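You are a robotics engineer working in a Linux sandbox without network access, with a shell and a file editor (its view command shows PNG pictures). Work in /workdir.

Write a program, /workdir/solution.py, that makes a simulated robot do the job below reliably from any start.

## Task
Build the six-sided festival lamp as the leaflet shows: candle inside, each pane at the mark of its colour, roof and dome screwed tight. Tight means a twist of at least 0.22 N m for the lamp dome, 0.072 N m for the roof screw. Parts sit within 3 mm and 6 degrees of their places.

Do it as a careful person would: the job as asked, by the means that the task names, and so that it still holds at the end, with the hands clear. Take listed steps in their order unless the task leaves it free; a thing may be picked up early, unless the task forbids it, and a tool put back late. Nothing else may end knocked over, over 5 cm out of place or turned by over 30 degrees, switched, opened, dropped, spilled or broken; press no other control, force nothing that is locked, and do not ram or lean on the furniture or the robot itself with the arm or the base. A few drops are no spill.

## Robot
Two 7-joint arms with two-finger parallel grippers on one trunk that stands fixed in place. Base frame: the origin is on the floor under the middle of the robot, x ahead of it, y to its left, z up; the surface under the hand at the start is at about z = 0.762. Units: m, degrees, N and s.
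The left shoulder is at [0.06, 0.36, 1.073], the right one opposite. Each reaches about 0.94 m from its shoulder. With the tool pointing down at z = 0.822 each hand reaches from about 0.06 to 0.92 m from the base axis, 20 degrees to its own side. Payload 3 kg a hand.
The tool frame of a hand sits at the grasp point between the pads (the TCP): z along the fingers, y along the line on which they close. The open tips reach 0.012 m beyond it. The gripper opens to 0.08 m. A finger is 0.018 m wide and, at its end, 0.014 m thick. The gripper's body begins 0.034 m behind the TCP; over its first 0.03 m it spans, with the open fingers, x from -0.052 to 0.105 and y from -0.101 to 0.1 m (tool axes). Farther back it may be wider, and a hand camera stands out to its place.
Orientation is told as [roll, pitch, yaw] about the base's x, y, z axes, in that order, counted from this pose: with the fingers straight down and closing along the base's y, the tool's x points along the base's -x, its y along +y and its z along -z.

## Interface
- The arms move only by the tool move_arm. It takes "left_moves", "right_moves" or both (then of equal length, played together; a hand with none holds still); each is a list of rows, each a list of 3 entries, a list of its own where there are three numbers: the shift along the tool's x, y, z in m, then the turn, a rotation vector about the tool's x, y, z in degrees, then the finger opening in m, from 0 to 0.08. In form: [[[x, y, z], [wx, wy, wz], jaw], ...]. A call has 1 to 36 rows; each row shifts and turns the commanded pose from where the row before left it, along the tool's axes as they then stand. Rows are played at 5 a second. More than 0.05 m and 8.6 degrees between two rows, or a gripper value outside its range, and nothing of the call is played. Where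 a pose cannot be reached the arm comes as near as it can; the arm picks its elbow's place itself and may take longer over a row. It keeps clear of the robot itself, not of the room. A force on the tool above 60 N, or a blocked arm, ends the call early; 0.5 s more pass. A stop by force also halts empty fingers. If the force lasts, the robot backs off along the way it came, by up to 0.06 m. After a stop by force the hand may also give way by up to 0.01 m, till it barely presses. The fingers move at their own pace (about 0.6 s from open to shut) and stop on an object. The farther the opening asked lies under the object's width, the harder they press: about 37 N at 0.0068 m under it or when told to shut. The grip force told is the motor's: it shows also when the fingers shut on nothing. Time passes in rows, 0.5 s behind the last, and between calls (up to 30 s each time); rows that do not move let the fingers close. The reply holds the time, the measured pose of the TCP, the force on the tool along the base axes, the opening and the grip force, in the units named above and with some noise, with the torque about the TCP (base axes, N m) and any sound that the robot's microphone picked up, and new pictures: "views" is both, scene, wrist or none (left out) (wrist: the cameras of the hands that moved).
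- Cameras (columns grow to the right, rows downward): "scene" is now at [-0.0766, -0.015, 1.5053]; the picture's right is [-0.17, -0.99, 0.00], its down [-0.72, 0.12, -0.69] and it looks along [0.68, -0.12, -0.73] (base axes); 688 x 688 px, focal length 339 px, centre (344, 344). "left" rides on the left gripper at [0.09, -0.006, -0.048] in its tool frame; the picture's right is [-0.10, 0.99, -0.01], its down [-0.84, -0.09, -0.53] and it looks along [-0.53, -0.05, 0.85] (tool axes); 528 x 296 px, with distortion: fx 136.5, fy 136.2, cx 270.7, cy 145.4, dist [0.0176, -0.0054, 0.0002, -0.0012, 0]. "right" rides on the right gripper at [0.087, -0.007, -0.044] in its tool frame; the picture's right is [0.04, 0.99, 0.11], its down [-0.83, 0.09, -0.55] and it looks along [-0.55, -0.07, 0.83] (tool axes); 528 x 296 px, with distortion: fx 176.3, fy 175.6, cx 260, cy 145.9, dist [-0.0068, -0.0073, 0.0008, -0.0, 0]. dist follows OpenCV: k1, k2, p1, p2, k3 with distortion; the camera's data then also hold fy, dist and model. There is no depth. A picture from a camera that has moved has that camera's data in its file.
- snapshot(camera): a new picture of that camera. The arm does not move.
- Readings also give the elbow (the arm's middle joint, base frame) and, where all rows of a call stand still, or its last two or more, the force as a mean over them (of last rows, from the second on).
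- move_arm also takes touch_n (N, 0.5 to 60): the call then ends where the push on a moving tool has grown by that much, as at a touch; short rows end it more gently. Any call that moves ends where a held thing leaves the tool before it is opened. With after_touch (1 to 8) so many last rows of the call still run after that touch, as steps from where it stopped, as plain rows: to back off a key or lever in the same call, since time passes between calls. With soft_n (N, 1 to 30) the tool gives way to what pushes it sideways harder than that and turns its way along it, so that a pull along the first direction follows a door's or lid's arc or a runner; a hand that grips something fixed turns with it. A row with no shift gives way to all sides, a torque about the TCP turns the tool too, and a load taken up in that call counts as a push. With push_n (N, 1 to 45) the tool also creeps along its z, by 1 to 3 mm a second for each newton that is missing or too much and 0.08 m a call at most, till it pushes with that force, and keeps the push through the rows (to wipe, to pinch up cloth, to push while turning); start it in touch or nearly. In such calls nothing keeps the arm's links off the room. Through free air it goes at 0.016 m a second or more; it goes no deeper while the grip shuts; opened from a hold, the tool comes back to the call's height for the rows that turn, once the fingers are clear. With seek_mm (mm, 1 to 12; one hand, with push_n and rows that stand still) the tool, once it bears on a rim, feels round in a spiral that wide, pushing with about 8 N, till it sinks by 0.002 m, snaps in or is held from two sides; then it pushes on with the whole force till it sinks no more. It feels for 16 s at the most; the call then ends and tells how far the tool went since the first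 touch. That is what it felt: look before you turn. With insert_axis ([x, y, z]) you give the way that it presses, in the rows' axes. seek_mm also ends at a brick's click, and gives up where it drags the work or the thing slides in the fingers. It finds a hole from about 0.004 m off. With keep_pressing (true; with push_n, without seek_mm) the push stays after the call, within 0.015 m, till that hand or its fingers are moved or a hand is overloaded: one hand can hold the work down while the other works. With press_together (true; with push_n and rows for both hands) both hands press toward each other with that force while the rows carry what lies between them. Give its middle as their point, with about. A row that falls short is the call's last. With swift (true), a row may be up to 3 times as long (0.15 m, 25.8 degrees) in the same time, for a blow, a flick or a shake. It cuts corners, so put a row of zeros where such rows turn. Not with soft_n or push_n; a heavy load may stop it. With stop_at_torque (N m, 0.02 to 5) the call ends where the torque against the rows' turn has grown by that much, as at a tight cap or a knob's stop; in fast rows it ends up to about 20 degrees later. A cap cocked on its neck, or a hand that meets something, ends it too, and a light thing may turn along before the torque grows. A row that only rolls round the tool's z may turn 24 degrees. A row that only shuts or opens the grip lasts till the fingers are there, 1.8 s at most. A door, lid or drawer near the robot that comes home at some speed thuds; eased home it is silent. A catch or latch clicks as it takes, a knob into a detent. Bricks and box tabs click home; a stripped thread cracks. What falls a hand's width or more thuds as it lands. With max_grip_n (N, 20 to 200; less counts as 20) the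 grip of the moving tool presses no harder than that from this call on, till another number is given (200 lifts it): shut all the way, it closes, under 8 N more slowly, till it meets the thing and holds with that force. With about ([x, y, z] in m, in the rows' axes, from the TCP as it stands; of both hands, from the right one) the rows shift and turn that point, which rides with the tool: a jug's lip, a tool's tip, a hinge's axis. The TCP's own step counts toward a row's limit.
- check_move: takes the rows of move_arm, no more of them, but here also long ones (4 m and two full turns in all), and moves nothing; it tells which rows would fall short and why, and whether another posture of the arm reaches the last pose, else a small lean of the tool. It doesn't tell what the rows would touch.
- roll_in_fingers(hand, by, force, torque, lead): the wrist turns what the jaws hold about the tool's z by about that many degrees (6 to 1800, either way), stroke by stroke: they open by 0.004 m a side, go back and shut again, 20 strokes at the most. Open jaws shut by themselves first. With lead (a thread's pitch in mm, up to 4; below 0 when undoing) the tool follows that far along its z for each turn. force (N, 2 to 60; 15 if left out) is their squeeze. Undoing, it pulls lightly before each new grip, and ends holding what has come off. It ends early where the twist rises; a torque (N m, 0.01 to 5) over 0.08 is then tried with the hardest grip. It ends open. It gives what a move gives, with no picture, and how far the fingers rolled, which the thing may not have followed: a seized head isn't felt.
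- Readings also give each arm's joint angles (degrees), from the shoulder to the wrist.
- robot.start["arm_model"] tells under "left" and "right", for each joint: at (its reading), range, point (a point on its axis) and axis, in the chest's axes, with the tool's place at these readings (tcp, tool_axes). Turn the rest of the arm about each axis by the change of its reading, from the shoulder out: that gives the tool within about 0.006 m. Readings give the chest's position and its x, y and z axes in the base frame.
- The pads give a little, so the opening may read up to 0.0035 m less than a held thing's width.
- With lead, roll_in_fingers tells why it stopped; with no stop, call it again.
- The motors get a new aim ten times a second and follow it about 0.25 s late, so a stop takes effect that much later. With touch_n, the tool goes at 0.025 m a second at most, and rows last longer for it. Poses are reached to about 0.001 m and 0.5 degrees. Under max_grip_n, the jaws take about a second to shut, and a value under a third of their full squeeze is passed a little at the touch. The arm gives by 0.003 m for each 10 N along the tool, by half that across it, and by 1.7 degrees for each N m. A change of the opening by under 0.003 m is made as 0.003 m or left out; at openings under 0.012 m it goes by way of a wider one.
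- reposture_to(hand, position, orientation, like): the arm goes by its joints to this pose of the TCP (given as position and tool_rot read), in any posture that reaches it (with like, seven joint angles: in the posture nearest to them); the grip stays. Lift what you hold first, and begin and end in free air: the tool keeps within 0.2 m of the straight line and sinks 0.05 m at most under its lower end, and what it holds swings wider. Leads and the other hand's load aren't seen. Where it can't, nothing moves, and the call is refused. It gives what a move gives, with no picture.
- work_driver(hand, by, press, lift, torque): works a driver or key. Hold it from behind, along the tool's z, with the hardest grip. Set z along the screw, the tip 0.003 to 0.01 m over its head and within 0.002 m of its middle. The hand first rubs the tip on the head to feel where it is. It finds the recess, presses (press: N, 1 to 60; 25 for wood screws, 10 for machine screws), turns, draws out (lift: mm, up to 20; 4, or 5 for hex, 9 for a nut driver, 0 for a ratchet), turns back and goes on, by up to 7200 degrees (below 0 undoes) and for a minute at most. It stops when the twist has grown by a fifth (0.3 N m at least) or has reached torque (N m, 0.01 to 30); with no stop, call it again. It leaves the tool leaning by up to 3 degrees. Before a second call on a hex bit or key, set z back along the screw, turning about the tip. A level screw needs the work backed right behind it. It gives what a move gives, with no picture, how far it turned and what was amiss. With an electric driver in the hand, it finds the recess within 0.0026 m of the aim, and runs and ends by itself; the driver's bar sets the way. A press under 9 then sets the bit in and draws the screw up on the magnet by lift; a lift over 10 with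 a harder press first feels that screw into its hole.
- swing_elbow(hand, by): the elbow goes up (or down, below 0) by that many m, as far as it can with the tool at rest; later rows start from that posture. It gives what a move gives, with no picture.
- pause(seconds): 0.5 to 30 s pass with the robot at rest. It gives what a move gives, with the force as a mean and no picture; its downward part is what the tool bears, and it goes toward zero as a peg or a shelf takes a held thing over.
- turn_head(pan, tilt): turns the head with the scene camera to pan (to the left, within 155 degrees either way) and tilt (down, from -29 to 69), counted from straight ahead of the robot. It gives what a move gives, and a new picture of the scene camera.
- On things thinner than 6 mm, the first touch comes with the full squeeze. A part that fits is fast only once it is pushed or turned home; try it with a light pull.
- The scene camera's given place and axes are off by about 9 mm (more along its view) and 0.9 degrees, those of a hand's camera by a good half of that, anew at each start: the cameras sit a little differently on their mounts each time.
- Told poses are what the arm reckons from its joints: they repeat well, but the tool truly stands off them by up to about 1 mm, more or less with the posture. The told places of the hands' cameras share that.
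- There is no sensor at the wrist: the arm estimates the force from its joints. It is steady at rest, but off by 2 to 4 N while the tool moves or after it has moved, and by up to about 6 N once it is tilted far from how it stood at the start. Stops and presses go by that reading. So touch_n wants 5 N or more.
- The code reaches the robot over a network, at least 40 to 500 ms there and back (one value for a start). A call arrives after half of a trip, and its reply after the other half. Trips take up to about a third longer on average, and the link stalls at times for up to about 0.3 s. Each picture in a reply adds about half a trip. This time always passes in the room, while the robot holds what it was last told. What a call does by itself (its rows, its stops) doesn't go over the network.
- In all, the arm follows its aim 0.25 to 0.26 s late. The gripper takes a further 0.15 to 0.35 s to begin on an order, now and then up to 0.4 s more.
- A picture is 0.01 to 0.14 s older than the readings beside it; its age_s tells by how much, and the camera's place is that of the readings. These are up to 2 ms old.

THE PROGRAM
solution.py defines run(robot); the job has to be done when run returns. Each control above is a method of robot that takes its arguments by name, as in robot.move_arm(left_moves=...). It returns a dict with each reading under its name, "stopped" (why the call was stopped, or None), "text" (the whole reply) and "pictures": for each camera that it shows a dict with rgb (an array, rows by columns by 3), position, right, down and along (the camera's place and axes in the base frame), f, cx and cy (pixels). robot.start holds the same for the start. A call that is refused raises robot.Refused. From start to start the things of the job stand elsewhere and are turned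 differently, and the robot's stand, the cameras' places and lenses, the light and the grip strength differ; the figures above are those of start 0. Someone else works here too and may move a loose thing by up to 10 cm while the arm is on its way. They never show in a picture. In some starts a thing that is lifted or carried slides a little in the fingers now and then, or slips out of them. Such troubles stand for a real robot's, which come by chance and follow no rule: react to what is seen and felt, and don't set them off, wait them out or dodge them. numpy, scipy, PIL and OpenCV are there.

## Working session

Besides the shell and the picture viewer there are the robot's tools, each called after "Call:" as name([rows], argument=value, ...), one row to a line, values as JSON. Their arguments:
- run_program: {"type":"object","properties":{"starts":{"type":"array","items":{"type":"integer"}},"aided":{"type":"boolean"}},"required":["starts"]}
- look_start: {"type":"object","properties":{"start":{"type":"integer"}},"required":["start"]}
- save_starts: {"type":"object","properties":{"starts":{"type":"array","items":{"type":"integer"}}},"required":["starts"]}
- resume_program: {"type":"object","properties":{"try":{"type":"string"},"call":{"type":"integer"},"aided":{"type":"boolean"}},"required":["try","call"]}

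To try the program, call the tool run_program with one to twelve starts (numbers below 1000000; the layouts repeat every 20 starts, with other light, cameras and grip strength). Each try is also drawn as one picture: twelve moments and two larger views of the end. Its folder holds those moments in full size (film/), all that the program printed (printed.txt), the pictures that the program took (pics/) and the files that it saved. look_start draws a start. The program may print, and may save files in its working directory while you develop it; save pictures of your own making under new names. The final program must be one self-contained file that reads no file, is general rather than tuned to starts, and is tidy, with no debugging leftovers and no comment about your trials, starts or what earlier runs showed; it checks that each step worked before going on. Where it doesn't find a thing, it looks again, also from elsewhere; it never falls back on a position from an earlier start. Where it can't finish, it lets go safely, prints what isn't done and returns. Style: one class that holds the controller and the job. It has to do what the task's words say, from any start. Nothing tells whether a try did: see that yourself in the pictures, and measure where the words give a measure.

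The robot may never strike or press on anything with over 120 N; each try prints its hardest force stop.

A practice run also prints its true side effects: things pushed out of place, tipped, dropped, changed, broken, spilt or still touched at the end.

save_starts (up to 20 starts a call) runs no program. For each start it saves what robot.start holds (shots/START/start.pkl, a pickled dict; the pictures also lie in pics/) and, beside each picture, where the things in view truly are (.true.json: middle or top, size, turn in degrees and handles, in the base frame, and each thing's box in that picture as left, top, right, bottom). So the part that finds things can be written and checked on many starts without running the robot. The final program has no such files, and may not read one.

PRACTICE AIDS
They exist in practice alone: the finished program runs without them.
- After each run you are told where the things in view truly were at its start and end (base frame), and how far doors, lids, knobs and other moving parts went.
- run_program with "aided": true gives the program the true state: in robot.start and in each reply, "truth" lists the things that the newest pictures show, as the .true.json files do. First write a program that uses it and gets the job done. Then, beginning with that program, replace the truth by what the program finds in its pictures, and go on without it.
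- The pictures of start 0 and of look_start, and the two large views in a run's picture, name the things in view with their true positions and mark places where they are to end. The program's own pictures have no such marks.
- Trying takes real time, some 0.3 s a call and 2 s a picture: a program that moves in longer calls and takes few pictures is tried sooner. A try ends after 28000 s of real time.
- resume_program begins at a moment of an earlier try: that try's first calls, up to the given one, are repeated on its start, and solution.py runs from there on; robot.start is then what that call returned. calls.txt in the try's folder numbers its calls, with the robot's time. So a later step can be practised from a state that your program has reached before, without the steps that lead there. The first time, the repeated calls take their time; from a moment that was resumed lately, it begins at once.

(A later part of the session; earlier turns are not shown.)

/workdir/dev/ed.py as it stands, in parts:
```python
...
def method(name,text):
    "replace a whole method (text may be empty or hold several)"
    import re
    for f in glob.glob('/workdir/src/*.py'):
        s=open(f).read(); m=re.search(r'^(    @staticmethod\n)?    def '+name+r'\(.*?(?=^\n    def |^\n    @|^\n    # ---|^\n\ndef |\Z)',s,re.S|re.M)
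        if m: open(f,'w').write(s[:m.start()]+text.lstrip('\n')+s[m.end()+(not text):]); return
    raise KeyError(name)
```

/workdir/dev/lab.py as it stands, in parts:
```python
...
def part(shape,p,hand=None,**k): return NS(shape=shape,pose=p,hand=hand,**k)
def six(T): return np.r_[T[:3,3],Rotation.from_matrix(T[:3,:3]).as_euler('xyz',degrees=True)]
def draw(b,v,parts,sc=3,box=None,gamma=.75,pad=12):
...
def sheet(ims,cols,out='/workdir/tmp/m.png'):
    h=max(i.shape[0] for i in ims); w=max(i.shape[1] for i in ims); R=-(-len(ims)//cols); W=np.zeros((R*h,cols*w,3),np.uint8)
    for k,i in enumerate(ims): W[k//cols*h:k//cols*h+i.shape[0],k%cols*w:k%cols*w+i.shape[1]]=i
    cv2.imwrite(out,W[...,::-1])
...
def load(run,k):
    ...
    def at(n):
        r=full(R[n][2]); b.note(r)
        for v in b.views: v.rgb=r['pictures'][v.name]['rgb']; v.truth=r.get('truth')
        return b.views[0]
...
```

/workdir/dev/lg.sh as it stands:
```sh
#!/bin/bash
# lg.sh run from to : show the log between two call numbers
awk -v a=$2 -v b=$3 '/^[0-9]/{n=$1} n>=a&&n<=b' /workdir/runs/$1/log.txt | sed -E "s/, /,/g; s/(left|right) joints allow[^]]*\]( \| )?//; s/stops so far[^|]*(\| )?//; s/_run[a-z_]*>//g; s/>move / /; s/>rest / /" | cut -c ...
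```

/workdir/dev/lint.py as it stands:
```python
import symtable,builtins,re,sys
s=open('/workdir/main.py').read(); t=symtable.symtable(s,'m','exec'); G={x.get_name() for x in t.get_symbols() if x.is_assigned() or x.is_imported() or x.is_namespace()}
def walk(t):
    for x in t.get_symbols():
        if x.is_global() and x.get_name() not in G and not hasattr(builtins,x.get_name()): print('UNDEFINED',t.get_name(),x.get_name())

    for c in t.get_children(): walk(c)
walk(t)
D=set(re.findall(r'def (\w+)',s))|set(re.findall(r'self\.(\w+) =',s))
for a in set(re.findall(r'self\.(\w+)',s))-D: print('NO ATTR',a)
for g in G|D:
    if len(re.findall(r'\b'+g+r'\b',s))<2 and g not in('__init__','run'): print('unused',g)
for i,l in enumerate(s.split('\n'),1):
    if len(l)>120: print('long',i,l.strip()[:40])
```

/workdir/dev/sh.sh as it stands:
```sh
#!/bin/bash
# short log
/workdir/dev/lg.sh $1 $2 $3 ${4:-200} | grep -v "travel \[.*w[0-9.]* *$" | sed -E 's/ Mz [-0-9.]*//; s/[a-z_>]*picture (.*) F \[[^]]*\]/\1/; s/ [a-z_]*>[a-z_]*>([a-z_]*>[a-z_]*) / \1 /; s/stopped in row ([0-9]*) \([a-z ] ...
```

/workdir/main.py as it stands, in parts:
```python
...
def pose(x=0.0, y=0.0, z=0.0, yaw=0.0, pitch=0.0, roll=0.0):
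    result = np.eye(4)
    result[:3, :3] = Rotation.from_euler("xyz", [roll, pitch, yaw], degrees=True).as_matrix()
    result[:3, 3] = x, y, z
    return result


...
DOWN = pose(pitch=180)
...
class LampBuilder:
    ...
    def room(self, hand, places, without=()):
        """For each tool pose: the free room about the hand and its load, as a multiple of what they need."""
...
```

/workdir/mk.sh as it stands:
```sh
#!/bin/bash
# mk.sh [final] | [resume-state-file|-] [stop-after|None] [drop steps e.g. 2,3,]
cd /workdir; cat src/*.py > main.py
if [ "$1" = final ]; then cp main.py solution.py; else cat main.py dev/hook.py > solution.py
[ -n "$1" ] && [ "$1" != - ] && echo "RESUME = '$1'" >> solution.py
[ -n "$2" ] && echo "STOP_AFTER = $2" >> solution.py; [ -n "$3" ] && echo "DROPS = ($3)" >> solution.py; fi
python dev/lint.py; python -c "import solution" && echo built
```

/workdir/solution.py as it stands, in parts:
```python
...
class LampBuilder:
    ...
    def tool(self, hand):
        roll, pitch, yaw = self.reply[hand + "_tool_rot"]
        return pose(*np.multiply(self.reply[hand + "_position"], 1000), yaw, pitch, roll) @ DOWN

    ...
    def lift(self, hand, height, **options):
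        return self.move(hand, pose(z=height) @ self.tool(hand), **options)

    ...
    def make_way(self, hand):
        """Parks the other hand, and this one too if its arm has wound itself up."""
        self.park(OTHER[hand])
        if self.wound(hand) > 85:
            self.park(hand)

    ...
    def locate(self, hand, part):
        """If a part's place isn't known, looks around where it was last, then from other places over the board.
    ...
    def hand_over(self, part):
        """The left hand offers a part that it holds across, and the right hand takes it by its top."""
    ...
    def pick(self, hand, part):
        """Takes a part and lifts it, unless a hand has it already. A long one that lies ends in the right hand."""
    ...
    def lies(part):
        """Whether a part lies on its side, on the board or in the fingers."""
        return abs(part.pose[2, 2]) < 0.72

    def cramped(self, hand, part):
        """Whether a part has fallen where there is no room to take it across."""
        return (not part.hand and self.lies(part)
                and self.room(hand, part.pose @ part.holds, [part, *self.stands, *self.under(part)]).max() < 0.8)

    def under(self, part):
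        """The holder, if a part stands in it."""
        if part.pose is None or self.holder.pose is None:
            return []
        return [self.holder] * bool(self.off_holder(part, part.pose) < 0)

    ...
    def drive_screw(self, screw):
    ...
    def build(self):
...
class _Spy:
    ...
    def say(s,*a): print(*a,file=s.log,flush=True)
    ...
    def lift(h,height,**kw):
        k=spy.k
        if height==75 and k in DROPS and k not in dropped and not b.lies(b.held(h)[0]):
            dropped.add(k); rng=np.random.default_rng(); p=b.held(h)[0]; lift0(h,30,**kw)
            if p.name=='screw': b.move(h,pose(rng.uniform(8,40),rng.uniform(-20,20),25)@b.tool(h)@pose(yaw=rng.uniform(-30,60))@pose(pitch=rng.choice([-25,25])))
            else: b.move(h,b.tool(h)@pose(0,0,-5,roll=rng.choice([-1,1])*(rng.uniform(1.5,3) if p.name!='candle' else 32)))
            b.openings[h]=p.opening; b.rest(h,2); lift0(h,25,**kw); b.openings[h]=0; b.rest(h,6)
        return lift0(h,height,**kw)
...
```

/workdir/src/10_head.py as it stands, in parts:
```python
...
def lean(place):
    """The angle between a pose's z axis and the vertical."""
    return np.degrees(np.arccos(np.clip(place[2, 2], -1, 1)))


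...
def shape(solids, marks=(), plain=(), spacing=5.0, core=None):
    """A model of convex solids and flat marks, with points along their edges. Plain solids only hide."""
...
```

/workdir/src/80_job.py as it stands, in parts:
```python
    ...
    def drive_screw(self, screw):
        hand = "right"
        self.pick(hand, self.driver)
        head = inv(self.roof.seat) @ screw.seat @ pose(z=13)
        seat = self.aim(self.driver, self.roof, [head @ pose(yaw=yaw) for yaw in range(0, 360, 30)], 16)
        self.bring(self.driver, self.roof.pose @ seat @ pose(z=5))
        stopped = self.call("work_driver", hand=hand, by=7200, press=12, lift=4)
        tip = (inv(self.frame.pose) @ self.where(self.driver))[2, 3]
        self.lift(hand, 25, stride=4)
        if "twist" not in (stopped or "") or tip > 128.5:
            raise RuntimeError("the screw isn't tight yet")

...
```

```bash
cd /workdir && for r in runs/043_* runs/048_* runs/052_*; do echo -n "$r: "; awk '/=== 12/{f=1} /=== 16/{f=0} f&&/search roof/' $r/log.txt | sed -E 's/.*\] \[([-0-9.]*),([-0-9.]*),.*,([-0-9.]*)\].*/(\1 \2 \3)/' | tr '\n' ' '; echo; done; cat src/20_models.py
```

```text
runs/043_start40:     search roof  True [0.78, 0.79] [607.0, -122.6, 889.3, 0.1, -0.1, -0.3]      search roof  True [0.54, 0.58] [606.6, -122.5, 889.3, 0.1, -0.1, -0.3]      search roof  True [0.73, 0.74] [607.2, -122.5, 889.1, 0.1, -0.1, -0.4]  
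runs/043_start44:     search roof  True [0.75, 0.76] [502.8, -128.0, 907.5, -0.1, 0.1, 177.1]      search roof  True [0.64, 0.67] [502.8, -128.1, 907.8, -0.1, 0.1, 177.1]      search roof  True [0.75, 0.73] [502.6, -128.2, 907.7, -0.1, 0.1, 176.8]  
runs/043_start45:     search roof  True [0.72, 0.71] [491.2, -60.3, 904.8, 0.1, 0.1, -175.8]      search roof  True [0.59, 0.6] [491.2, -60.2, 904.9, 0.1, 0.1, -175.9]      search roof  True [0.73, 0.73] [491.1, -59.9, 904.7, 0.1, 0.1, -175.9]  
runs/043_start46:     search roof  True [0.76, 0.75] [631.1, -155.5, 866.3, -0.1, -0.0, -2.5]      search roof  True [0.67, 0.7] [631.2, -155.5, 866.4, -0.1, -0.0, -2.4]      search roof  True [0.76, 0.76] [631.1, -155.4, 866.2, -0.1, -0.0, -2.3]  
runs/043_start47:     search roof  True [0.72, 0.73] [570.9, -184.8, 927.1, -0.1, 0.0, 178.5]      search roof  True [0.62, 0.61] [571.2, -184.8, 927.1, -0.1, 0.0, 178.5]      search roof  True [0.7, 0.7] [571.1, -184.8, 927.1, -0.1, 0.0, 178.3]  
runs/043_start50:     search roof  True [0.73, 0.74] [627.8, -1.5, 849.9, -0.0, -0.1, 179.4]      search roof  True [0.67, 0.67] [627.8, -1.4, 850.2, -0.0, -0.1, 179.3]      search roof  True [0.76, 0.75] [628.1, -1.5, 850.0, -0.0, -0.1, 179.3]  
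runs/043_start52:     search roof  True [0.71, 0.72] [536.3, -29.6, 907.7, 0.0, -0.1, -4.9]      search roof  True [0.65, 0.65] [536.4, -29.6, 907.9, 0.0, -0.1, -4.9]      search roof  True [0.81, 0.8] [536.7, -29.8, 907.5, 0.0, -0.1, -5.0]  
runs/043_start53:     search roof  True [0.75, 0.75] [509.4, -21.5, 929.6, 0.0, 0.1, 5.8]      search roof  True [0.62, 0.62] [509.6, -21.7, 929.8, 0.0, 0.1, 5.8]      search roof  True [0.75, 0.75] [509.3, -21.5, 929.6, 0.0, 0.1, 5.6]  
runs/043_start55: 
runs/043_start56:     search roof  True [0.67, 0.66] [566.1, 29.7, 910.9, -0.1, 0.1, -178.1]      search roof  True [0.59, 0.59] [566.1, 29.8, 911.0, -0.1, 0.1, -178.1]      search roof  True [0.74, 0.74] [566.2, 29.6, 910.9, -0.1, 0.1, -178.2]  
runs/043_start57: 
runs/043_start58:     search roof  True [0.76, 0.77] [586.3, -13.0, 880.7, 0.1, 0.0, 1.4]      search roof  True [0.64, 0.67] [586.3, -13.1, 880.9, 0.0, 0.0, 1.5]      search roof  True [0.78, 0.77] [589.2, -13.0, 881.1, 0.1, 0.0, 0.2]  
runs/048_start61:     search roof  True [0.85, 0.73] [653.6, -51.3, 862.1, -0.1, 0.0, -0.6]      search roof  True [0.75, 0.65] [653.7, -51.3, 862.4, -0.1, 0.0, -0.8]      search roof  True [0.8, 0.4] [653.8, -50.9, 862.3, -0.1, 0.0, -0.9]  
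runs/048_start62:     search roof  True [0.89, 0.77] [497.7, -84.6, 913.4, 0.0, 0.1, 174.1]      search roof  True [0.86, 0.75] [497.5, -84.7, 913.7, 0.0, 0.1, 174.2]      search roof  True [0.94, 0.81] [497.5, -84.5, 913.2, 0.0, 0.1, 173.9]  
runs/048_start63:     search roof  True [0.95, 0.83] [598.0, -67.5, 921.7, 0.1, 0.0, -178.6]      search roof  True [0.73, 0.64] [597.9, -67.4, 921.7, 0.1, 0.0, -178.7]      search roof  True [0.91, 0.78] [597.9, -67.0, 921.4, 0.1, 0.0, -178.7]  
runs/048_start66:     search roof  True [0.9, 0.75] [625.5, -151.4, 865.4, -0.0, 0.1, -5.8]      search roof  True [0.78, 0.22] [626.0, -151.3, 865.5, -0.0, 0.1, -6.0]      search roof  True [0.88, 0.78] [626.9, -151.8, 865.3, -0.0, 0.1, -7.1]  
runs/048_start67:     search roof  True [0.77, 0.67] [569.6, -183.9, 926.7, -0.0, -0.1, 178.5]      search roof  True [0.79, 0.69] [569.9, -184.0, 926.9, -0.0, -0.1, 178.5]      search roof  True [0.89, 0.78] [569.7, -183.9, 926.8, -0.0, -0.1, 178.6]  
runs/048_start68: 
runs/048_start69:     search roof  True [0.81, 0.71] [547.3, -200.3, 870.1, 0.1, -0.1, -3.9]      search roof  True [0.68, 0.19] [547.3, -200.6, 870.3, 0.1, -0.1, -3.9]      search roof  True [0.87, 0.74] [547.5, -200.8, 870.0, 0.1, -0.1, -3.8]  
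runs/048_start74:     search roof  True [0.88, 0.76] [493.8, -69.6, 905.9, 0.1, 0.0, -1.8]      search roof  True [0.77, 0.7] [494.3, -69.4, 906.0, 0.1, 0.0, -1.8]      search roof  True [0.86, 0.74] [494.3, -69.9, 906.0, 0.1, 0.0, -1.9]  
runs/048_start75:     search roof  True [0.86, 0.75] [476.4, 29.7, 840.5, 0.0, -0.2, -174.2]      search roof  True [0.78, 0.66] [476.8, 30.1, 840.6, 0.0, -0.2, -174.1]      search roof  True [0.88, 0.76] [476.5, 29.8, 840.7, 0.0, -0.2, -174.2]  
runs/048_start77:     search roof  True [0.83, 0.73] [596.7, -52.5, 859.8, 0.0, 0.0, -4.3]      search roof  True [0.72, 0.11] [596.9, -52.4, 860.0, 0.0, 0.0, -4.4]      search roof  True [0.82, 0.71] [596.5, -52.1, 860.1, 0.0, 0.0, -4.5]  
runs/048_start78: 
runs/048_start79:     search roof  True [0.84, 0.73] [609.0, -36.7, 874.6, 0.0, -0.1, 6.7]      search roof  True [0.8, 0.71] [609.7, -36.8, 874.6, 0.0, -0.1, 6.8]      search roof  True [0.83, 0.71] [609.4, -36.7, 874.5, 0.0, -0.1, 6.7]  
runs/052_start80:     search roof  True [0.84, 0.73] [608.3, -124.7, 888.2, -0.0, -0.2, -0.1]      search roof  True [0.77, 0.68] [608.5, -124.5, 888.3, -0.0, -0.2, -0.1]      search roof  True [0.83, 0.72] [608.3, -124.5, 888.0, -0.0, -0.2, 0.1]  
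runs/052_start84:     search roof  True [0.85, 0.73] [501.0, -129.0, 907.4, -0.1, -0.0, 177.3]      search roof  True [0.75, 0.65] [501.4, -129.3, 907.5, -0.1, -0.0, 177.3]      search roof  True [0.79, 0.68] [500.9, -129.0, 907.5, -0.1, -0.0, 177.3]  
runs/052_start85:     search roof  True [0.8, 0.7] [488.3, -60.0, 904.8, 0.1, 0.1, -176.9]      search roof  True [0.66, 0.59] [488.4, -60.7, 905.1, 0.1, 0.1, -176.9]      search roof  False [0.15, 0.17] [488.4, -60.7, 905.1, 0.1, 0.1, -176.9]      search roof  True [0.64] [441.2, -167.7, 904.9, 0.0, -0.0, -170.2]      search roof  True [0.59, 0.52] [441.6, -168.0, 905.1, 0.0, -0.0, -170.1]  
runs/052_start86:     search roof  True [0.93, 0.8] [629.3, -152.7, 866.5, 0.1, 0.0, -2.0]      search roof  True [0.74, 0.17] [629.0, -152.9, 866.5, 0.1, 0.0, -2.0]      search roof  True [0.86, 0.76] [629.8, -153.0, 866.5, 0.1, 0.0, -2.1]  
runs/052_start87:     search roof  True [0.78, 0.68] [570.6, -185.3, 926.6, 0.0, -0.0, 178.9]      search roof  True [0.7, 0.59] [570.8, -185.2, 926.6, 0.0, -0.0, 178.9]      search roof  True [0.83, 0.71] [571.0, -185.0, 926.6, 0.0, -0.0, 179.1]  
runs/052_start90:     search roof  True [0.87, 0.74] [630.1, -2.0, 849.6, -0.0, 0.1, -178.9]      search roof  True [0.75, 0.67] [630.2, -1.9, 849.7, -0.0, 0.1, -178.9]      search roof  True [0.85, 0.73] [629.8, -1.9, 849.4, -0.0, 0.1, -178.8]  
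runs/052_start92:     search roof  True [0.82, 0.71] [533.7, -32.8, 907.5, -0.1, 0.0, -4.6]      search roof  True [0.76, 0.66] [533.6, -32.8, 907.6, -0.1, 0.0, -4.5]      search roof  True [0.88, 0.77] [534.0, -32.3, 907.5, -0.1, 0.0, -4.4]  
runs/052_start93:     search roof  True [0.88, 0.77] [509.6, -22.1, 930.0, 0.1, -0.0, 4.8]      search roof  True [0.83, 0.23] [509.8, -22.2, 930.1, 0.1, -0.0, 4.8]      search roof  True [0.87, 0.73] [509.7, -21.9, 930.1, 0.1, -0.0, 4.6]  
runs/052_start95:     search roof  True [0.8, 0.69] [476.3, 31.0, 840.5, 0.1, -0.0, -175.1]      search roof  True [0.69, 0.65] [476.1, 31.2, 840.6, 0.1, -0.0, -175.1]      search roof  True [0.77, 0.68] [476.0, 31.3, 840.8, 0.1, -0.0, -175.1]  
runs/052_start96: 
runs/052_start97:     search roof  True [0.86, 0.75] [597.7, -55.1, 860.2, 0.1, 0.0, 175.4]      search roof  True [0.77, 0.68] [597.9, -55.2, 860.3, 0.1, 0.0, 175.4]      search roof  True [0.85, 0.74] [597.7, -55.1, 860.3, 0.1, 0.0, 175.4]  
runs/052_start98:     search roof  True [0.82, 0.72] [586.3, -14.9, 880.3, 0.0, -0.1, 1.9]      search roof  True [0.77, 0.71] [586.6, -14.9, 880.3, 0.0, -0.1, 1.9]      search roof  True [0.78, 0.69] [586.2, -15.0, 880.4, 0.0, -0.1, 1.7]  
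def toppled(model, roll, pitch=0):
    """The pose of a model that has fallen over by an angle and lies with its middle over the origin."""
    corners = carry(pose(pitch=pitch, roll=roll), model.corners)
    return pose(*-corners.mean(0)[:2], -corners[:, 2].min(), pitch=pitch, roll=roll)


# ---------------------------------------------------------------- the kit and the hand

DOWN = pose(pitch=180)
SIDE, OTHER = {"left": 1, "right": -1}, {"left": "right", "right": "left"}
# The left shoulder; the sixth joint's place beside and behind the TCP; the middle of the seventh joint's range.
SHOULDER, WRIST_ASIDE, WRIST_BEHIND, WRIST_MIDDLE = np.array([60, 360, 1073]), 88, 207, -45
LEAST_STRETCH, EASY_STRETCH, FULL_STRETCH = 190, 660, 708
PARKED_JOINTS = [-30, 10, 0, 92, 0, 78, -50]
PALM = box((-52, 105), (-101, 101), [-34])
POST_TOP, POST_CIRCLE, BASE_TOP, SLOT_RADIUS, ROOF_SEAT = 122.0, 66.0, 16.0, 57.16, 116.0
POSTS = [pose(yaw=angle) @ pose(POST_CIRCLE) for angle in range(30, 360, 60)]
SCREW_POSTS = [pose(y=POST_CIRCLE), pose(y=-POST_CIRCLE)]
SIDES = [pose(yaw=angle) for angle in range(0, 360, 60)]
# The leaflet's order of the sides: front, back, front right, back left, front left, back right.
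PANE_ORDER = (3, 0, 4, 1, 2, 5)
# Shifts along and across a slot, tried in turn while a pane catches.
NUDGES = (0, 0), (0, 0), (2, 0), (-2, 0), (0, 1.3), (0, -1.3)

FRAME = shape(
    [lathe((87, 0.3), (87, 15.6), sides=6, start=30)],
    marks=[carry(side, patch((63.4, 75), (-17.1, 17.1), 16.6)) for side in SIDES] + [lathe((22.2, 22.7))]
    + [carry(post, lathe((7.1, POST_TOP), sides=16)) for post in POSTS]
    + [carry(post, lathe((2.4, POST_TOP), sides=16)) for post in SCREW_POSTS],
    plain=[carry(post, lathe((7, BASE_TOP), (7, POST_TOP), sides=12)) for post in POSTS]
    + [carry(side, box((53.5, 61), (21 * way, 33 * way), (BASE_TOP, POST_TOP))) for side in SIDES for way in (1, -1)],
    core=np.vstack([carry(post, box([0], [0], (50, 95))) for post in POSTS]))
PANE = shape([box((-25.1, 25.1), (-2, 2), (0.4, 103.9))], spacing=4, core=box((-19, 0, 19), [0], (24, 42, 70, 96)))
CANDLE = shape([lathe((18.7, 0), (19, 77.5))], plain=[lathe((3, 78), (4, 86), (1, 96), sides=8)])
ROOF = shape([lathe((79.3, 0), (79.3, 10), sides=6, start=30), lathe((8, 10), (8, 27), sides=16),
              lathe((3.7, 27), (3.7, 37), sides=12)],
             marks=[carry(post, lathe((3, 10), sides=16)) for post in SCREW_POSTS])
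DOME = shape([lathe((40.7, 0), (43.7, 8), (43.6, 16), (39.5, 24), (30.4, 32), (10, 44), sides=12),
              lathe((12.8, 49.5), (12.8, 61.4), (1, 70.6), sides=16)])
SCREW = shape([lathe((4.4, 9), (4.4, 11.7), (3.4, 13.1), sides=16), lathe((2.55, 0.9), (2.55, 9), sides=12)],
              spacing=1.5)
ROUNDING = lathe((1, -3.9), (2.8, -2.8), (3.9, -1), (3.9, 1), (2.8, 2.8), (1, 3.9), sides=12, start=15)
DRIVER = shape(
    [(box((-16.5, 16.5), (-16.5, 16.5), (116.2, 215.4))[:, None] + ROUNDING).reshape(-1, 3),
     lathe((3.3, 12), (3.3, 86), sides=12)],
    marks=[carry(pose(yaw=yaw, roll=90), patch((-12.8, 12.8), (126, 190), 21.4)) for yaw in (0, 180)]
    + [carry(pose(yaw=yaw), patch((1.3, 5.2), (-1.3, 1.3), 220.3)) for yaw in range(0, 360, 90)],
    plain=[lathe((7, 86), (13.5, 98), (13.5, 114), sides=12), box((-32, 32), (-4, 4), (98, 107))])
HOLDER = shape([box((-14, 14), (-31.2, 31.2), (0, 17.8))])
STAND = shape([box((-7.5, 7.5), (8.4 * way, 29.5 * way), (0, 14.5)) for way in (1, -1)], spacing=3,
              core=box((-3, 3), (-23, -15, 15, 23), [10]))
BLOCK = shape([box((-35, 35), (-52.5, 52.5), (0, 70))], marks=[lathe((5.4, 70), sides=16)])
FINGER = shape([box((-9.5, 9.5), (2, 8.95), (-5.4, 8.95))], spacing=2,
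               plain=[box((-11, 11), (0, 2.5), (-8, 10)), box((-9, 9), (9.1, 14), (-4, 9)),
                      np.r_[box((-9, 9), (9.1, 14), [-4]), box((-9, 9), (17, 26), (-22, -34))]])

# Bounds on hue, saturation and brightness (as a share of the picture's median).
TONES = {"red": ((-25, 0.33, 0.2), (16, 1, 9)), "yellow": ((32, 0.42, 0.3), (62, 1, 9)),
         "blue": ((195, 0.12, 0.2), (270, 1, 9)), "green": ((105, 0.33, 0.15), (160, 1, 9)),
         "brass": ((32, 0.3, 0.5), (58, 0.68, 9)), "wood": ((20, 0.15, 0.3), (44, 0.56, 9)),
         "pale": ((-60, 0, 0.5), (300, 0.33, 9)), "russet": ((0, 0.12, 0.1), (28, 0.6, 9)),
         "dark": ((-60, 0, 0), (300, 1, 0.7))}
CAMERA_SLACK = (5, 5, 5, 0.5, 0.5, 0.5)
BUILT_SLACK = (0.5, 0.5, 0.3, 0.02, 0.02, 0.3)

# In the axes of the frame on its board: the board, the height of the small stands on it, and the leaflet's easel.
BOARD_MIDDLE, BOARD_HALF, BOARD_THICKNESS, STAND_TOP = (-20, 0), (160, 400), 10, 18
LEAFLET = carry(pose(170, pitch=19), box([0], range(-320, 321, 20), range(0, 301, 20)))


def across(place, tilt=0):
    """The tool pose that pinches a lying part at a place on its axis, with the camera toward the place's -z."""
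    return place @ pose(roll=-90) @ pose(yaw=-90) @ DOWN @ pose(pitch=tilt) @ pose(z=-8)


def thing(name, model, tone, **traits):
    """A part of the kit. Its pose is in the base frame, or in the tool's while a hand holds it."""
    usual = dict(
        pose=None, hand=None, spot=None, source=None, seat=None,
        # How it is looked for: grid step, turns and heights tried, turns that look nearly alike, slack of the fit,
        # least score, viewing distance.
        grid=5, turns=[0], levels=[0], guises=[], slack=(8, 8, 0.7, 0.03, 0.03, 8), least=0.45, distance=340,
        # How it is taken: height of the TCP on it, turns and shifts of the tool, opening, width, grip force,
        # and how far the hand draws back to see past it.
        height=0, grasps=range(0, 360, 15), shifts=[0], opening=0, width=0, force=40, bulk=0,
        # The angles by which it may have toppled, and the slack of the fit and the tool poses that take it then.
        falls=[], fallen_slack=(6, 6, 4, 8, 8, 10), holds=[])
    return SimpleNamespace(name=name, shape=model, tone=tone, **{**usual, **traits})
```

```bash
cd /workdir && cat > dev/x9.py <<'E'

def experiment(b, spy):
    call = b.call; P = [25]
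    def call2(c, **k):
        if c == 'work_driver': k['press'] = P[0]; spy.say('PRESS', P[0])
        return call(c, **k)
    b.call = call2
    for p, n in ((25,1),(25,0),(25,1),(18,0),(18,1),(12,0),(12,1),(12,0)):
        P[0] = p
        try: b.drive_screw(b.screws[n])
        except RuntimeError as e: print(p, e)
E
./mk.sh /workdir/runs/052_start85/state13.pkl; cat dev/x9.py >> solution.py
```

```text
built
```

Call:
resume_program(try="052_start85", call=358)

```text
start 85: the program ran to its end; ended at 1302 s after 80 calls; force stops 0; side effects: mosaic tools power is still touched; picture: runs/053_start85/film.png
truly, at the start (base frame, m): yellow mosaic pane middle [0.52, 0.245, 0.841], turned 152.0 degrees; red mosaic pane middle [0.375, 0.226, 0.841], turned -177.0 degrees; blue mosaic pane middle [0.349, 0.117, 0.841], turned 108.0 degrees; yellow mosaic pane middle [0.434, 0.216, 0.841], turned 39.0 degrees; red mosaic pane middle [0.432, 0.108, 0.841], turned -1.0 degrees; blue mosaic pane middle [0.531, 0.127, 0.841], turned 96.0 degrees; battery candle middle [0.465, -0.174, 0.837], turned -39.0 degrees; lamp roof middle [0.424, -0.357, 0.807], turned 75.0 degrees; roof screw middle [0.354, -0.198, 0.804], turned 113.0 degrees; lamp dome middle [0.569, -0.227, 0.824], turned -16.0 degrees; electric cross screwdriver middle [0.576, -0.389, 0.948], turned -86.0 degrees; way bar (green end pushed in: it drives in; red: o middle [0.571, -0.39, 0.897], slid to 0.005 (shut -0.005, open 0.005); tool block middle [0.577, -0.389, 0.824], turned -86.0 degrees; lamp frame middle [0.489, -0.059, 0.85], turned -86.0 degrees; lamp board middle [0.47, -0.06, 0.793], turned -86.0 degrees; festival lamp leaflet middle [0.791, -0.016, 0.918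], turned -91.0 degrees
truly, at the end (base frame, m): yellow mosaic pane middle [0.42, -0.058, 0.857], turned 5.0 degrees; red mosaic pane middle [0.466, -0.025, 0.857], turned 65.0 degrees; blue mosaic pane middle [0.367, -0.033, 0.857], turned -55.0 degrees; yellow mosaic pane middle [0.41, 0.057, 0.857], turned -175.0 degrees; red mosaic pane middle [0.363, 0.024, 0.857], turned 65.0 degrees; blue mosaic pane middle [0.461, 0.033, 0.857], turned -55.0 degrees; battery candle middle [0.414, 0.0, 0.853], turned -129.0 degrees; lamp roof middle [0.414, 0.0, 0.923], turned 5.0 degrees; roof screw middle [0.349, -0.006, 0.912], turned 9.0 degrees; lamp dome middle [0.569, -0.227, 0.824], turned -16.0 degrees; electric cross screwdriver middle [0.374, 0.05, 1.095], turned -115.0 degrees; way bar (green end pushed in: it drives in; red: o middle [0.37, 0.052, 1.045], slid to 0.005 (shut -0.005, open 0.005); electric cross screwdriver shaft middle [0.374, 0.05, 0.991], turned to -22182.5 degrees (shut 0.0, open 360.0); lamp frame middle [0.414, -0.001, 0.85], turned -175.0 degrees; lamp board middle [0.47, -0.06, 0.793], turned -86.0 degrees
truly, parts that move: way bar (green end pushed in: it drives in; red: o slides from -5 (shut) to 5 (open) mm: 5 at the start, 5 to 5 on the way, 5 at the end; electric cross screwdriver shaft turns from 0 (shut) to 360 (open) degrees: -1798.1 at the start, -22182.5 to -1798.1 on the way, -22182.5 at the end
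[392] 25 the screw isn't tight yet
[402] 18 the screw isn't tight yet
[413] 18 the screw isn't tight yet
[422] 12 the screw isn't tight yet
[430] 12 the screw isn't tight yet
[438] 12 the screw isn't tight yet
[438] sim 1302s real 1303s
```

```bash
cd /workdir && grep "PRESS\|search roof\|turned:" runs/053_start85/log.txt | cut -c1-260
```

```text
    search roof  True [0.63, 0.57] [488.6, -60.5, 905.1, 0.1, 0.1, -176.8] 
PRESS 25
368 t769 r experiment>drive_screw>call2 [491.4, -120.2, 1114.0] [-0.2, 1.2, 94.5] F [1.3, 0.9, -3.2] Mz 0.25 w41.8  heard: click | turned: 0.0 | stopped: the twist has grown
    search roof  True [0.88, 0.76] [488.5, -60.3, 905.2, 0.1, 0.1, -176.9] 
PRESS 25
377 t802 r experiment>drive_screw>call2 [482.8, 6.1, 1114.1] [0.5, 0.0, 95.3] F [1.7, 1.7, -3.7] Mz 0.03 w41.8  heard: click | turned: 0.0 | stopped: the twist has grown
    search roof  True [0.09, 0.52] [415.3, -1.9, 905.1, 0.0, 0.0, -145.0] 
    search roof  True [0.71, 0.62] [415.2, -1.5, 905.2, 0.0, 0.0, -145.0] 
PRESS 25
391 t891 r experiment>drive_screw>call2 [450.8, -58.2, 1115.3] [0.0, -0.6, 65.0] F [2.0, -0.8, -1.5] Mz 0.23 w42.0  turned: 0.0 | stopped: the bit has found no recess
    search roof  True [0.79, 0.68] [415.1, -1.6, 905.2, 0.0, 0.0, -144.9] 
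PRESS 18
401 t971 r experiment>drive_screw>call2 [376.0, 49.1, 1115.3] [0.1, -0.6, 95.3] F [1.5, -0.2, -1.9] Mz 0.25 w42.0  turned: 0.0 | stopped: the bit has found no recess
    search roof  True [0.74, 0.61] [415.3, -1.5, 905.3, 0.0, -0.0, -144.8] 
PRESS 18
412 t1056 r experiment>drive_screw>call2 [450.1, -60.3, 1115.3] [-0.2, -0.9, 95.4] F [0.3, 1.0, -1.8] Mz 0.29 w42.0  turned: 0.0 | stopped: the bit has found no recess
    search roof  True [0.79, 0.67] [415.1, -1.2, 905.2, 0.0, -0.0, -144.9] 
PRESS 12
421 t1139 r experiment>drive_screw>call2 [374.6, 49.5, 1115.5] [0.1, -0.7, 65.2] F [2.1, -0.2, -1.9] Mz 0.21 w42.0  turned: 0.0 | stopped: the bit has found no recess
    search roof  True [0.71, 0.63] [415.2, -1.4, 905.2, 0.0, -0.0, -144.7] 
PRESS 12
429 t1221 r experiment>drive_screw>call2 [452.1, -59.8, 1115.3] [0.1, -1.0, 95.2] F [1.8, 0.9, -1.5] Mz 0.08 w42.0  turned: 0.0 | stopped: the bit has found no recess
    search roof  True [0.87, 0.7] [415.4, -1.4, 905.2, 0.0, -0.0, -144.8] 
PRESS 12
437 t1300 r experiment>drive_screw>call2 [374.7, 49.4, 1115.4] [0.0, -0.9, 65.4] F [1.7, 0.3, -1.3] Mz 0.08 w42.0  turned: 0.0 | stopped: the bit has found no recess
```

```bash
cd /workdir && sed -i 's/by=7200, press=12, lift=4/by=7200, press=24, lift=4/' src/80_job.py && grep -n "work_driver" src/*.py; dev/sh.sh 052_start96 86 135 190 | grep -v "^[0-9]* t[0-9]* [rl] \[" | head -50; grep -n "===" runs/052_start96/log.txt
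```

```text
src/80_job.py:139:        stopped = self.call("work_driver", hand=hand, by=7200, press=24, lift=4)
    search yellow pane  True [0.86,0.74] [549.6,206.3,793.7,0.1,-0.2,17.5] 
91 t207 l take>settle [548.5,205.7,915.9] [-0.1,0.1,-162.5] F [0.0,-0.1,1.2] w22.0  
92 t208 l take>settle [549.9,205.7,915.0] [-0.1,0.1,-162.5] F [0.6,-0.7,-0.1] w22.0  
93 t210 l take>settle [549.9,205.6,916.1] [-0.1,0.1,-162.5] F [0.4,0.2,0.4] w22.0  
94 t210 l take>settle [549.2,206.3,915.4] [-0.1,0.2,-162.5] F [0.0,-1.0,0.4] w22.0  
95 t213 l take_by_top>take [549.2,206.3,887.6] [-0.1,0.1,-162.6] F [1.4,-0.1,1.8] w22.0  
96 t216 l take>grip [549.3,206.4,887.7] [-0.1,0.1,-162.5] F [1.5,0.0,1.6] w4.0  
97 t218 l lift>lift [548.6,205.8,953.5] [0.0,0.3,-162.6] F [0.6,-0.5,0.5] w0.0  r7 the held thing left the tool; the commanded pose is now t
!!! Trouble with pane 2: the yellow pane slipped out of the fingers
    search yellow pane  True [0.36,0.71] [552.0,193.0,795.8,39.0,0.8,-177.4] 
!!! Trouble with pane 2: there is no room for the left hand at the yellow pane
!!! Trouble with pane 2: there is no room for the left hand at the yellow pane
!!! Trouble with pane 2: there is no room for the left hand at the yellow pane
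!!! Trouble with pane 2: there is no room for the left hand at the yellow pane
!!! Trouble with pane 2: there is no room for the left hand at the yellow pane
!!! Trouble with pane 2: there is no room for the left hand at the yellow pane
!!! Trouble with pane 2: there is no room for the left hand at the yellow pane
!!! Not done: pane 2,pane 3,pane 4,pane 5,pane 6,checking the frame,the roof,starting screw 1,starting screw 2,tightening screw 1,tightening screw 2,putting the screwdriver back,the dome,tig
!!! sim 244s real 299s
1:=== 0 finding the parts (call 0)
54:=== 1 the candle (call 32)
80:=== 2 pane 1 (call 56)
111:=== 3 pane 2 (call 85)
```

```bash
cd /workdir && sed -n 1,62p src/30_see.py; sed -n 75,135p src/35_find.py
```

```text
class LampBuilder:
    def __init__(self, robot):
        self.robot = robot
        self.cameras = {}
        self.openings = dict.fromkeys(SIDE, 80)
        self.board = None
        self.marks = []
        self.empty = list(PANE_ORDER)
        self.misses = []
        round_slack = (8, 8, 0.7, 0.1, 0.1, 0.1)
        self.frame = thing("frame", FRAME, "dark", turns=range(-24, 25, 8), seat=pose(), least=0.48)
        self.candle = thing("candle", CANDLE, "pale", grid=4, slack=round_slack, height=76, opening=56, width=37.5,
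                            force=25, falls=[(90, 0)], holds=[across(pose(z=height)) for height in (15, 28)])
        self.panes = [thing(tone + " pane", PANE, tone, grid=4, turns=range(0, 180, 10), slack=(6, 6, 1, 2.5, 2.5, 10),
                            height=94, grasps=(0, 180), opening=22, width=4, nudges=cycle(NUDGES),
                            falls=[(90, 0), (78, 0), (60, 0), (40, 0), (20, 0), (86, 20), (86, -20)],
                            holds=[across(end @ pose(z=height), tilt) for end in (pose(), pose(z=PANE.top, pitch=180))
                                   for height in (32, 42, 22, 52, 12) for tilt in (0, 13, -13, 26, -26)])
                      for tone in 2 * ("red", "yellow", "blue")]
        self.roof = thing("roof", ROOF, "wood", grid=6, turns=range(0, 60, 6), guises=(60, 120),
                          height=24.5, opening=40, width=15.6, bulk=90)
        self.screws = [thing("screw", SCREW, "steel", grid=1.5, levels=(0, 9), guises=range(24, 360, 24),
                             slack=round_slack, least=0.44, distance=150,
                             height=19, shifts=(0, 4, -4, 7.5, -7.5), opening=15, width=7.7, force=25,
                             falls=[(74, 0)], fallen_slack=(3, 3, 0.3, 0.5, 0.5, 10),
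                             holds=[across(pose(z=11, pitch=180), -16) @ pose(7.5, 0, 2)])
                       for _ in SCREW_POSTS]
        self.dome = thing("dome", DOME, "brass", turns=(0, 15), least=0.38,
                          height=55, opening=45, width=25.8, bulk=40)
        self.driver = thing("screwdriver", DRIVER, "green", turns=range(0, 180, 15), levels=[6], guises=[90], least=0.4,
                            slack=(8, 8, 1, 1.5, 1.5, 10),
                            height=198, grasps=(90, 270), opening=70, width=42.2, force=200)
        self.block = thing("tool block", BLOCK, "wood", turns=range(0, 180, 10))
        self.holder = thing("screw holder", HOLDER, "russet", grid=4, turns=range(0, 180, 15))
        self.stands = [thing("pane stand", STAND, "russet", grid=3, least=0.5) for _ in self.panes]
        self.parts = [self.frame, self.driver, self.block, self.candle, self.roof, self.dome, self.holder,
                      *self.panes, *self.screws, *self.stands]
        self.note(robot.start)

    # ------------------------------------------------------------ pictures

    def note(self, reply):
        """Takes in a reply's readings and pictures."""
        self.reply = reply
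        self.views = [self.view(name, picture) for name, picture in (reply.get("pictures") or {}).items()]
        return reply

    def tool(self, hand):
        roll, pitch, yaw = self.reply[hand + "_tool_rot"]
        return pose(*np.multiply(self.reply[hand + "_position"], 1000), yaw, pitch, roll) @ DOWN

    def view(self, name, picture):
        told = pose(*np.multiply(picture["position"], 1000))
        told[:3, :3] = Rotation.from_matrix(np.c_[picture["right"], picture["down"], picture["along"]]).as_matrix()
        if name not in self.cameras:
            mount = inv(self.tool(name)) @ told if name in SIDE else np.eye(4)
            self.cameras[name] = SimpleNamespace(told=mount, mount=mount, error=np.zeros(6), white=np.ones(3))
        camera = self.cameras[name]
        image = cv2.GaussianBlur(np.asarray(picture["rgb"], np.float32), (0, 0), 0.6)
        slopes = [cv2.Scharr(image, -1, *order, scale=1 / 32) for order in ((1, 0), (0, 1))]
        return SimpleNamespace(
            name=name, camera=camera, tool=told @ inv(camera.told), image=image, slopes=slopes, maps={},
                for corners in part.shape.bodies:
                    outline = cv2.convexHull(np.int32(16 * self.project(view, carry(part.pose, corners))[0]))
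                    cv2.fillConvexPoly(cover, outline, 255, cv2.LINE_AA, shift=4)
                near = cv2.dilate(cover, np.ones((13, 13))) > 0
                sparkle = view.sparkle[near]
                seen, meant = sparkle / (sparkle + sparkle.mean()), cv2.GaussianBlur(cover, (0, 0), 1)[near]
                total += shown * unit(seen - seen.mean()) @ unit(meant - meant.mean())
                count += shown
        return total / (count + 1)

    def off_holder(self, part, poses):
        """For each pose: how far a part's axis keeps beside the screw holder. Over it, that is below zero."""
        ends = carry(inv(self.holder.pose) @ poses, box([0], [0], (0, part.shape.top)))
        return (abs(ends) - HOLDER.corners.max(0))[..., :2].max(-1).min(-1)

    def possible(self, part, poses):
        """Which poses of a part don't run into a known one of its kind. A screw is on the holder or clear of it."""
        taken = [carry(twin.pose, part.shape.core)[:, :2] for twin in self.parts
                 if twin.name == part.name and twin is not part and twin.pose is not None]
        gaps, _ = cKDTree(np.reshape(taken, (-1, 2))).query(carry(poses, part.shape.core)[..., :2])
        result = gaps.min(-1) > 2.5 * part.grid
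        if part.shape is SCREW and not part.hand:
            beside = self.off_holder(part, poses)
            result &= np.where(abs(poses[..., 2, 3] - self.board[2, 3] - STAND_TOP) < 12, beside < 7, beside > -2)
        return result

    def rate(self, part, views, place, slack):
        """Fits a part from a first guess, without keeping the result. Returns its score and pose."""
        known, part.pose = part.pose, place.astype(float)
        score = self.fit(part, views, slack)
        if not part.hand:
            if part.tone == "steel":
                score = (score + self.sparkle_score(part, views)) / 2
            score *= min(1, 0.4 + self.tone_score(part, views, part.pose[None])[0])
        place, part.pose = part.pose, known
        return score * self.possible(part, place), place

    def search(self, part, views, poses, slack, tries=8):
        """Fits a part at the likeliest of many poses. Returns the best score and pose."""
        tones = np.concatenate([self.tone_score(part, views, some) for some in np.array_split(poses, 8)])
        keep = tones >= 0.55 * tones.max()
        poses, results = poses[keep], []
        scores = self.edge_score(part, views, poses, 0.6 * part.grid) * (1 + tones[keep]) * self.possible(part, poses)
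        middles = carry(poses, part.shape.core.mean(0))
        for _ in range(tries):
            best = scores.argmax()
            scores[norm(middles - middles[best], axis=1) < 1.8 * part.grid] = -np.inf
            results.append(self.rate(part, views, poses[best], slack))
        _, place = max(results, key=itemgetter(0))
        if part.seat is None and not part.hand:
            middle = carry(place, (0, 0, 0.6 * part.shape.top))
            results += [self.rate(part, views, turn((0, 0, yaw), middle) @ place, slack) for yaw in (0, *part.guises)]
        return max(results, key=itemgetter(0))

    @staticmethod
    def accept(part, *found, head_start=1.15):
        """Takes the better of one or two scores and poses, if it is good enough. The first has a head start."""
        good = [(score * favour, place) for (score, place), favour in zip(found, (head_start, 1)) if score > part.least]
        if good:
            part.pose = max(good, key=itemgetter(0))[1]
        return bool(good)
```

```bash
cd /workdir/dev && dev=1; ./lg.sh 052_start96 97 135 150 | grep PIC | cut -c1-60; cat > t50.py <<'E'
from lab import *
b=load('052_start96',3)
N=[int(a) for a in sys.argv[1:]]
V=[b.at(n) for n in N]
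p=[q for q in b.panes if q.tone=='yellow' and q.seat is None and abs(q.pose[1,3]-206)<10][0]
p.spot=p.pose; p.pose=pose(552.0,193.0,795.8,-177.4,0.8,39.0)
print('board',six(b.board))
for q in b.panes+b.stands: print(q.name, None if q.pose is None else six(q.pose))
b.openings['left']=22
T=p.pose@np.array([pose(z=94,yaw=y)@DOWN for y in (0,180)])
print('top',b.room('left',T,[p]), [six(t) for t in T])
b.openings['left']=60.5
print('across',b.room('left',p.pose@p.holds,[p]).reshape(2,5,5))
print('across no stands',b.room('left',p.pose@p.holds,[p,*b.stands]).reshape(2,5,5))
print('alone',b.room('left',p.pose@p.holds,[*b.panes]).reshape(2,5,5))
b.openings['left']=22
print('top alone',b.room('left',T,b.panes))
sheet([draw(b,v,[p],sc=500,pad=50) for v in V],3)
E
python t50.py $(./lg.sh 052_start96 97 135 250 | grep PIC | cut -d' ' -f1 | head -3)
```

```text
99 t224 l locate>look_around>picture_from>picture [462.2,230
101 t229 l locate>look_around>picture_from>picture [557.3,29
103 t233 l locate>look_around>picture_from>picture [638.7,21
board [564.49  29.84 793.91   0.05  -0.08   2.29]
red pane [447.85 194.36 794.15  -0.7    0.32  17.27]
yellow pane [507.2   27.68 809.75  -0.08  -0.06  92.48]
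blue pane [ 621.83  205.2   794.12    0.27    0.13 -177.65]
red pane [533.02 318.55 793.62  -0.38  -0.59  12.38]
yellow pane [ 552.   193.   795.8   39.     0.8 -177.4]
blue pane [636.06 324.79 793.84  -0.05  -0.14  12.79]
pane stand [537.9  198.95 793.91   0.     0.     2.55]
pane stand None
pane stand None
pane stand None
pane stand None
pane stand None
top [-2.9 -2.9] [array([548.3 , 252.05, 868.84, 141.  ,  -0.8 ,   2.6 ]), array([ 548.3 ,  252.05,  868.84, -141.  ,    0.8 , -177.4 ])]
across [[[-5.21 -6.38 -6.54 -3.76 -7.13]
  [-5.65 -5.56 -6.54 -3.01 -6.54]
  [-5.52 -6.54 -6.54 -4.51 -7.77]
  [-6.49 -4.75 -6.32 -2.35 -6.54]
  [-6.36 -6.15 -7.01 -5.25 -8.42]]

 [[-2.22 -4.18 -2.37 -6.4  -1.33]
  [-2.36 -5.   -2.17 -5.65 -1.83]
  [-2.07 -3.37 -1.24 -6.25 -1.01]
  [-3.04 -5.81 -2.2  -6.33 -2.37]
  [-1.33 -2.56 -1.06 -5.5  -0.68]]]
across no stands [[[-5.21 -6.38 -6.54 -3.76 -7.13]
  [-5.65 -5.56 -6.54 -3.01 -6.54]
  [-5.52 -6.54 -6.54 -4.51 -7.77]
  [-6.49 -4.75 -6.32 -2.35 -6.54]
  [-6.36 -6.15 -7.01 -5.25 -8.42]]

 [[-2.22 -4.18 -2.37 -6.4  -1.33]
  [-2.36 -5.   -2.17 -5.65 -1.83]
  [-2.07 -3.37 -1.24 -6.25 -1.01]
  [-3.04 -5.81 -2.2  -6.33 -2.37]
  [-1.33 -2.56 -1.06 -5.5  -0.68]]]
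alone [[[-5.21 -6.38 -6.54 -3.76 -7.13]
  [-5.65 -5.56 -6.54 -3.01 -6.54]
  [-5.52 -6.54 -6.54 -4.51 -7.77]
  [-6.49 -4.75 -6.32 -2.26 -6.54]
  [-6.36 -6.15 -7.01 -5.25 -8.42]]

 [[-1.38 -4.18  1.28 -6.4   3.65]
  [-2.21 -5.    0.47 -5.65  2.9 ]
  [-0.54 -3.37  2.09 -6.25  4.4 ]
  [-3.04 -5.81 -0.34 -6.33  2.15]
  [ 0.29 -2.56  2.9  -5.5   5.08]]]
top alone [1.59 1.53]
```

View /workdir/tmp/m.png

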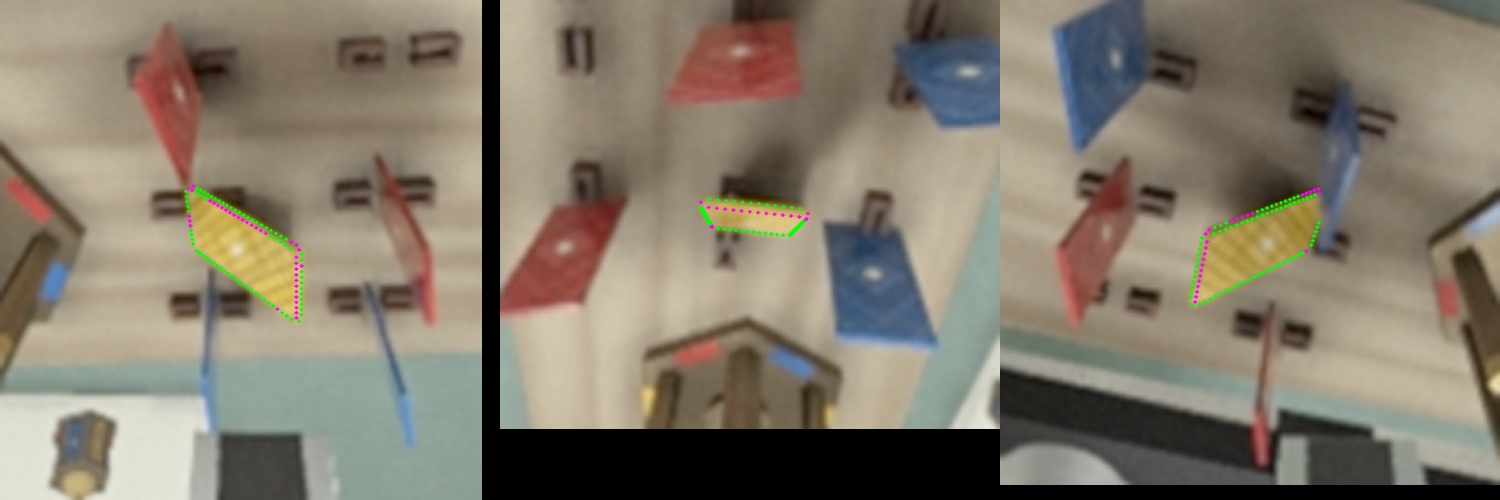

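```bash
cd /workdir/dev && cat ed.py && cat > e.py <<'E'
from ed import *
method('pick','''    def pick(self, hand, part):
        """Takes a part and lifts it, unless a hand has it already. A long one taken across ends in the right hand."""
        self.locate(hand, part)
        long = part.shape.top > 60
        if not part.hand:
            fallen = self.lies(part) or self.cramped(hand, part)
            hand = "left" if fallen and long else hand
            self.make_way(hand)
            (self.take_fallen if fallen else self.take_by_top)(hand, part)
            part.source = self.tool(hand)
            self.lift(hand, 75, stride=12)
        if self.lies(part) and long:
            self.hand_over(part)
''')
method('cramped','''    def cramped(self, hand, part):
        """Whether a part lies where there is no room to take it across, or leans with no room at its top."""
        if part.hand or not part.holds or lean(part.pose) < 12:
            return False
        grasps = part.holds if self.lies(part) else [pose(z=part.height, yaw=yaw) @ DOWN for yaw in part.grasps]
        return self.room(hand, part.pose @ grasps, [part, *self.stands, *self.under(part)]).max() < 0.8
''')
E
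python e.py && cat > x10.py <<'E'

def experiment(b, spy):
    spy.n = 97
    p = [q for q in b.panes if q.tone == 'yellow' and q.seat is None][0]
    p.spot, p.pose = p.pose, None
    b.openings['left'] = 0
    if ACROSS:
        plan = b.plan_pane
        b.cramped = lambda h, q: q is p and not q.hand
    b.build()
E
cd ..; ./mk.sh /workdir/runs/052_start96/state3.pkl 9; cat dev/x10.py >> solution.py; echo "ACROSS=False" >> solution.py; grep -n "def lean" -A4 src/10_head.py
```

```text
import glob
def sub(a,b):
    hits=[f for f in glob.glob('/workdir/src/*.py')+['/workdir/dev/hook.py'] if a in open(f).read()]
    assert len(hits)==1 and open(hits[0]).read().count(a)==1,(hits,a[:80])
    s=open(hits[0]).read(); open(hits[0],'w').write(s.replace(a,b))
def method(name,text):
    "replace a whole method (text may be empty or hold several)"
    import re
    for f in glob.glob('/workdir/src/*.py'):
        s=open(f).read(); m=re.search(r'^(    @staticmethod\n)?    def '+name+r'\(.*?(?=^\n    def |^\n    @|^\n    # ---|^\n\ndef |\Z)',s,re.S|re.M)
        if m: open(f,'w').write(s[:m.start()]+text.lstrip('\n')+s[m.end()+(not text):]); return
    raise KeyError(name)
built
41:def lean(place):
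42-    """The angle between a pose's z axis and the vertical."""
43-    return np.degrees(np.arccos(np.clip(place[2, 2], -1, 1)))
44-
45-
```

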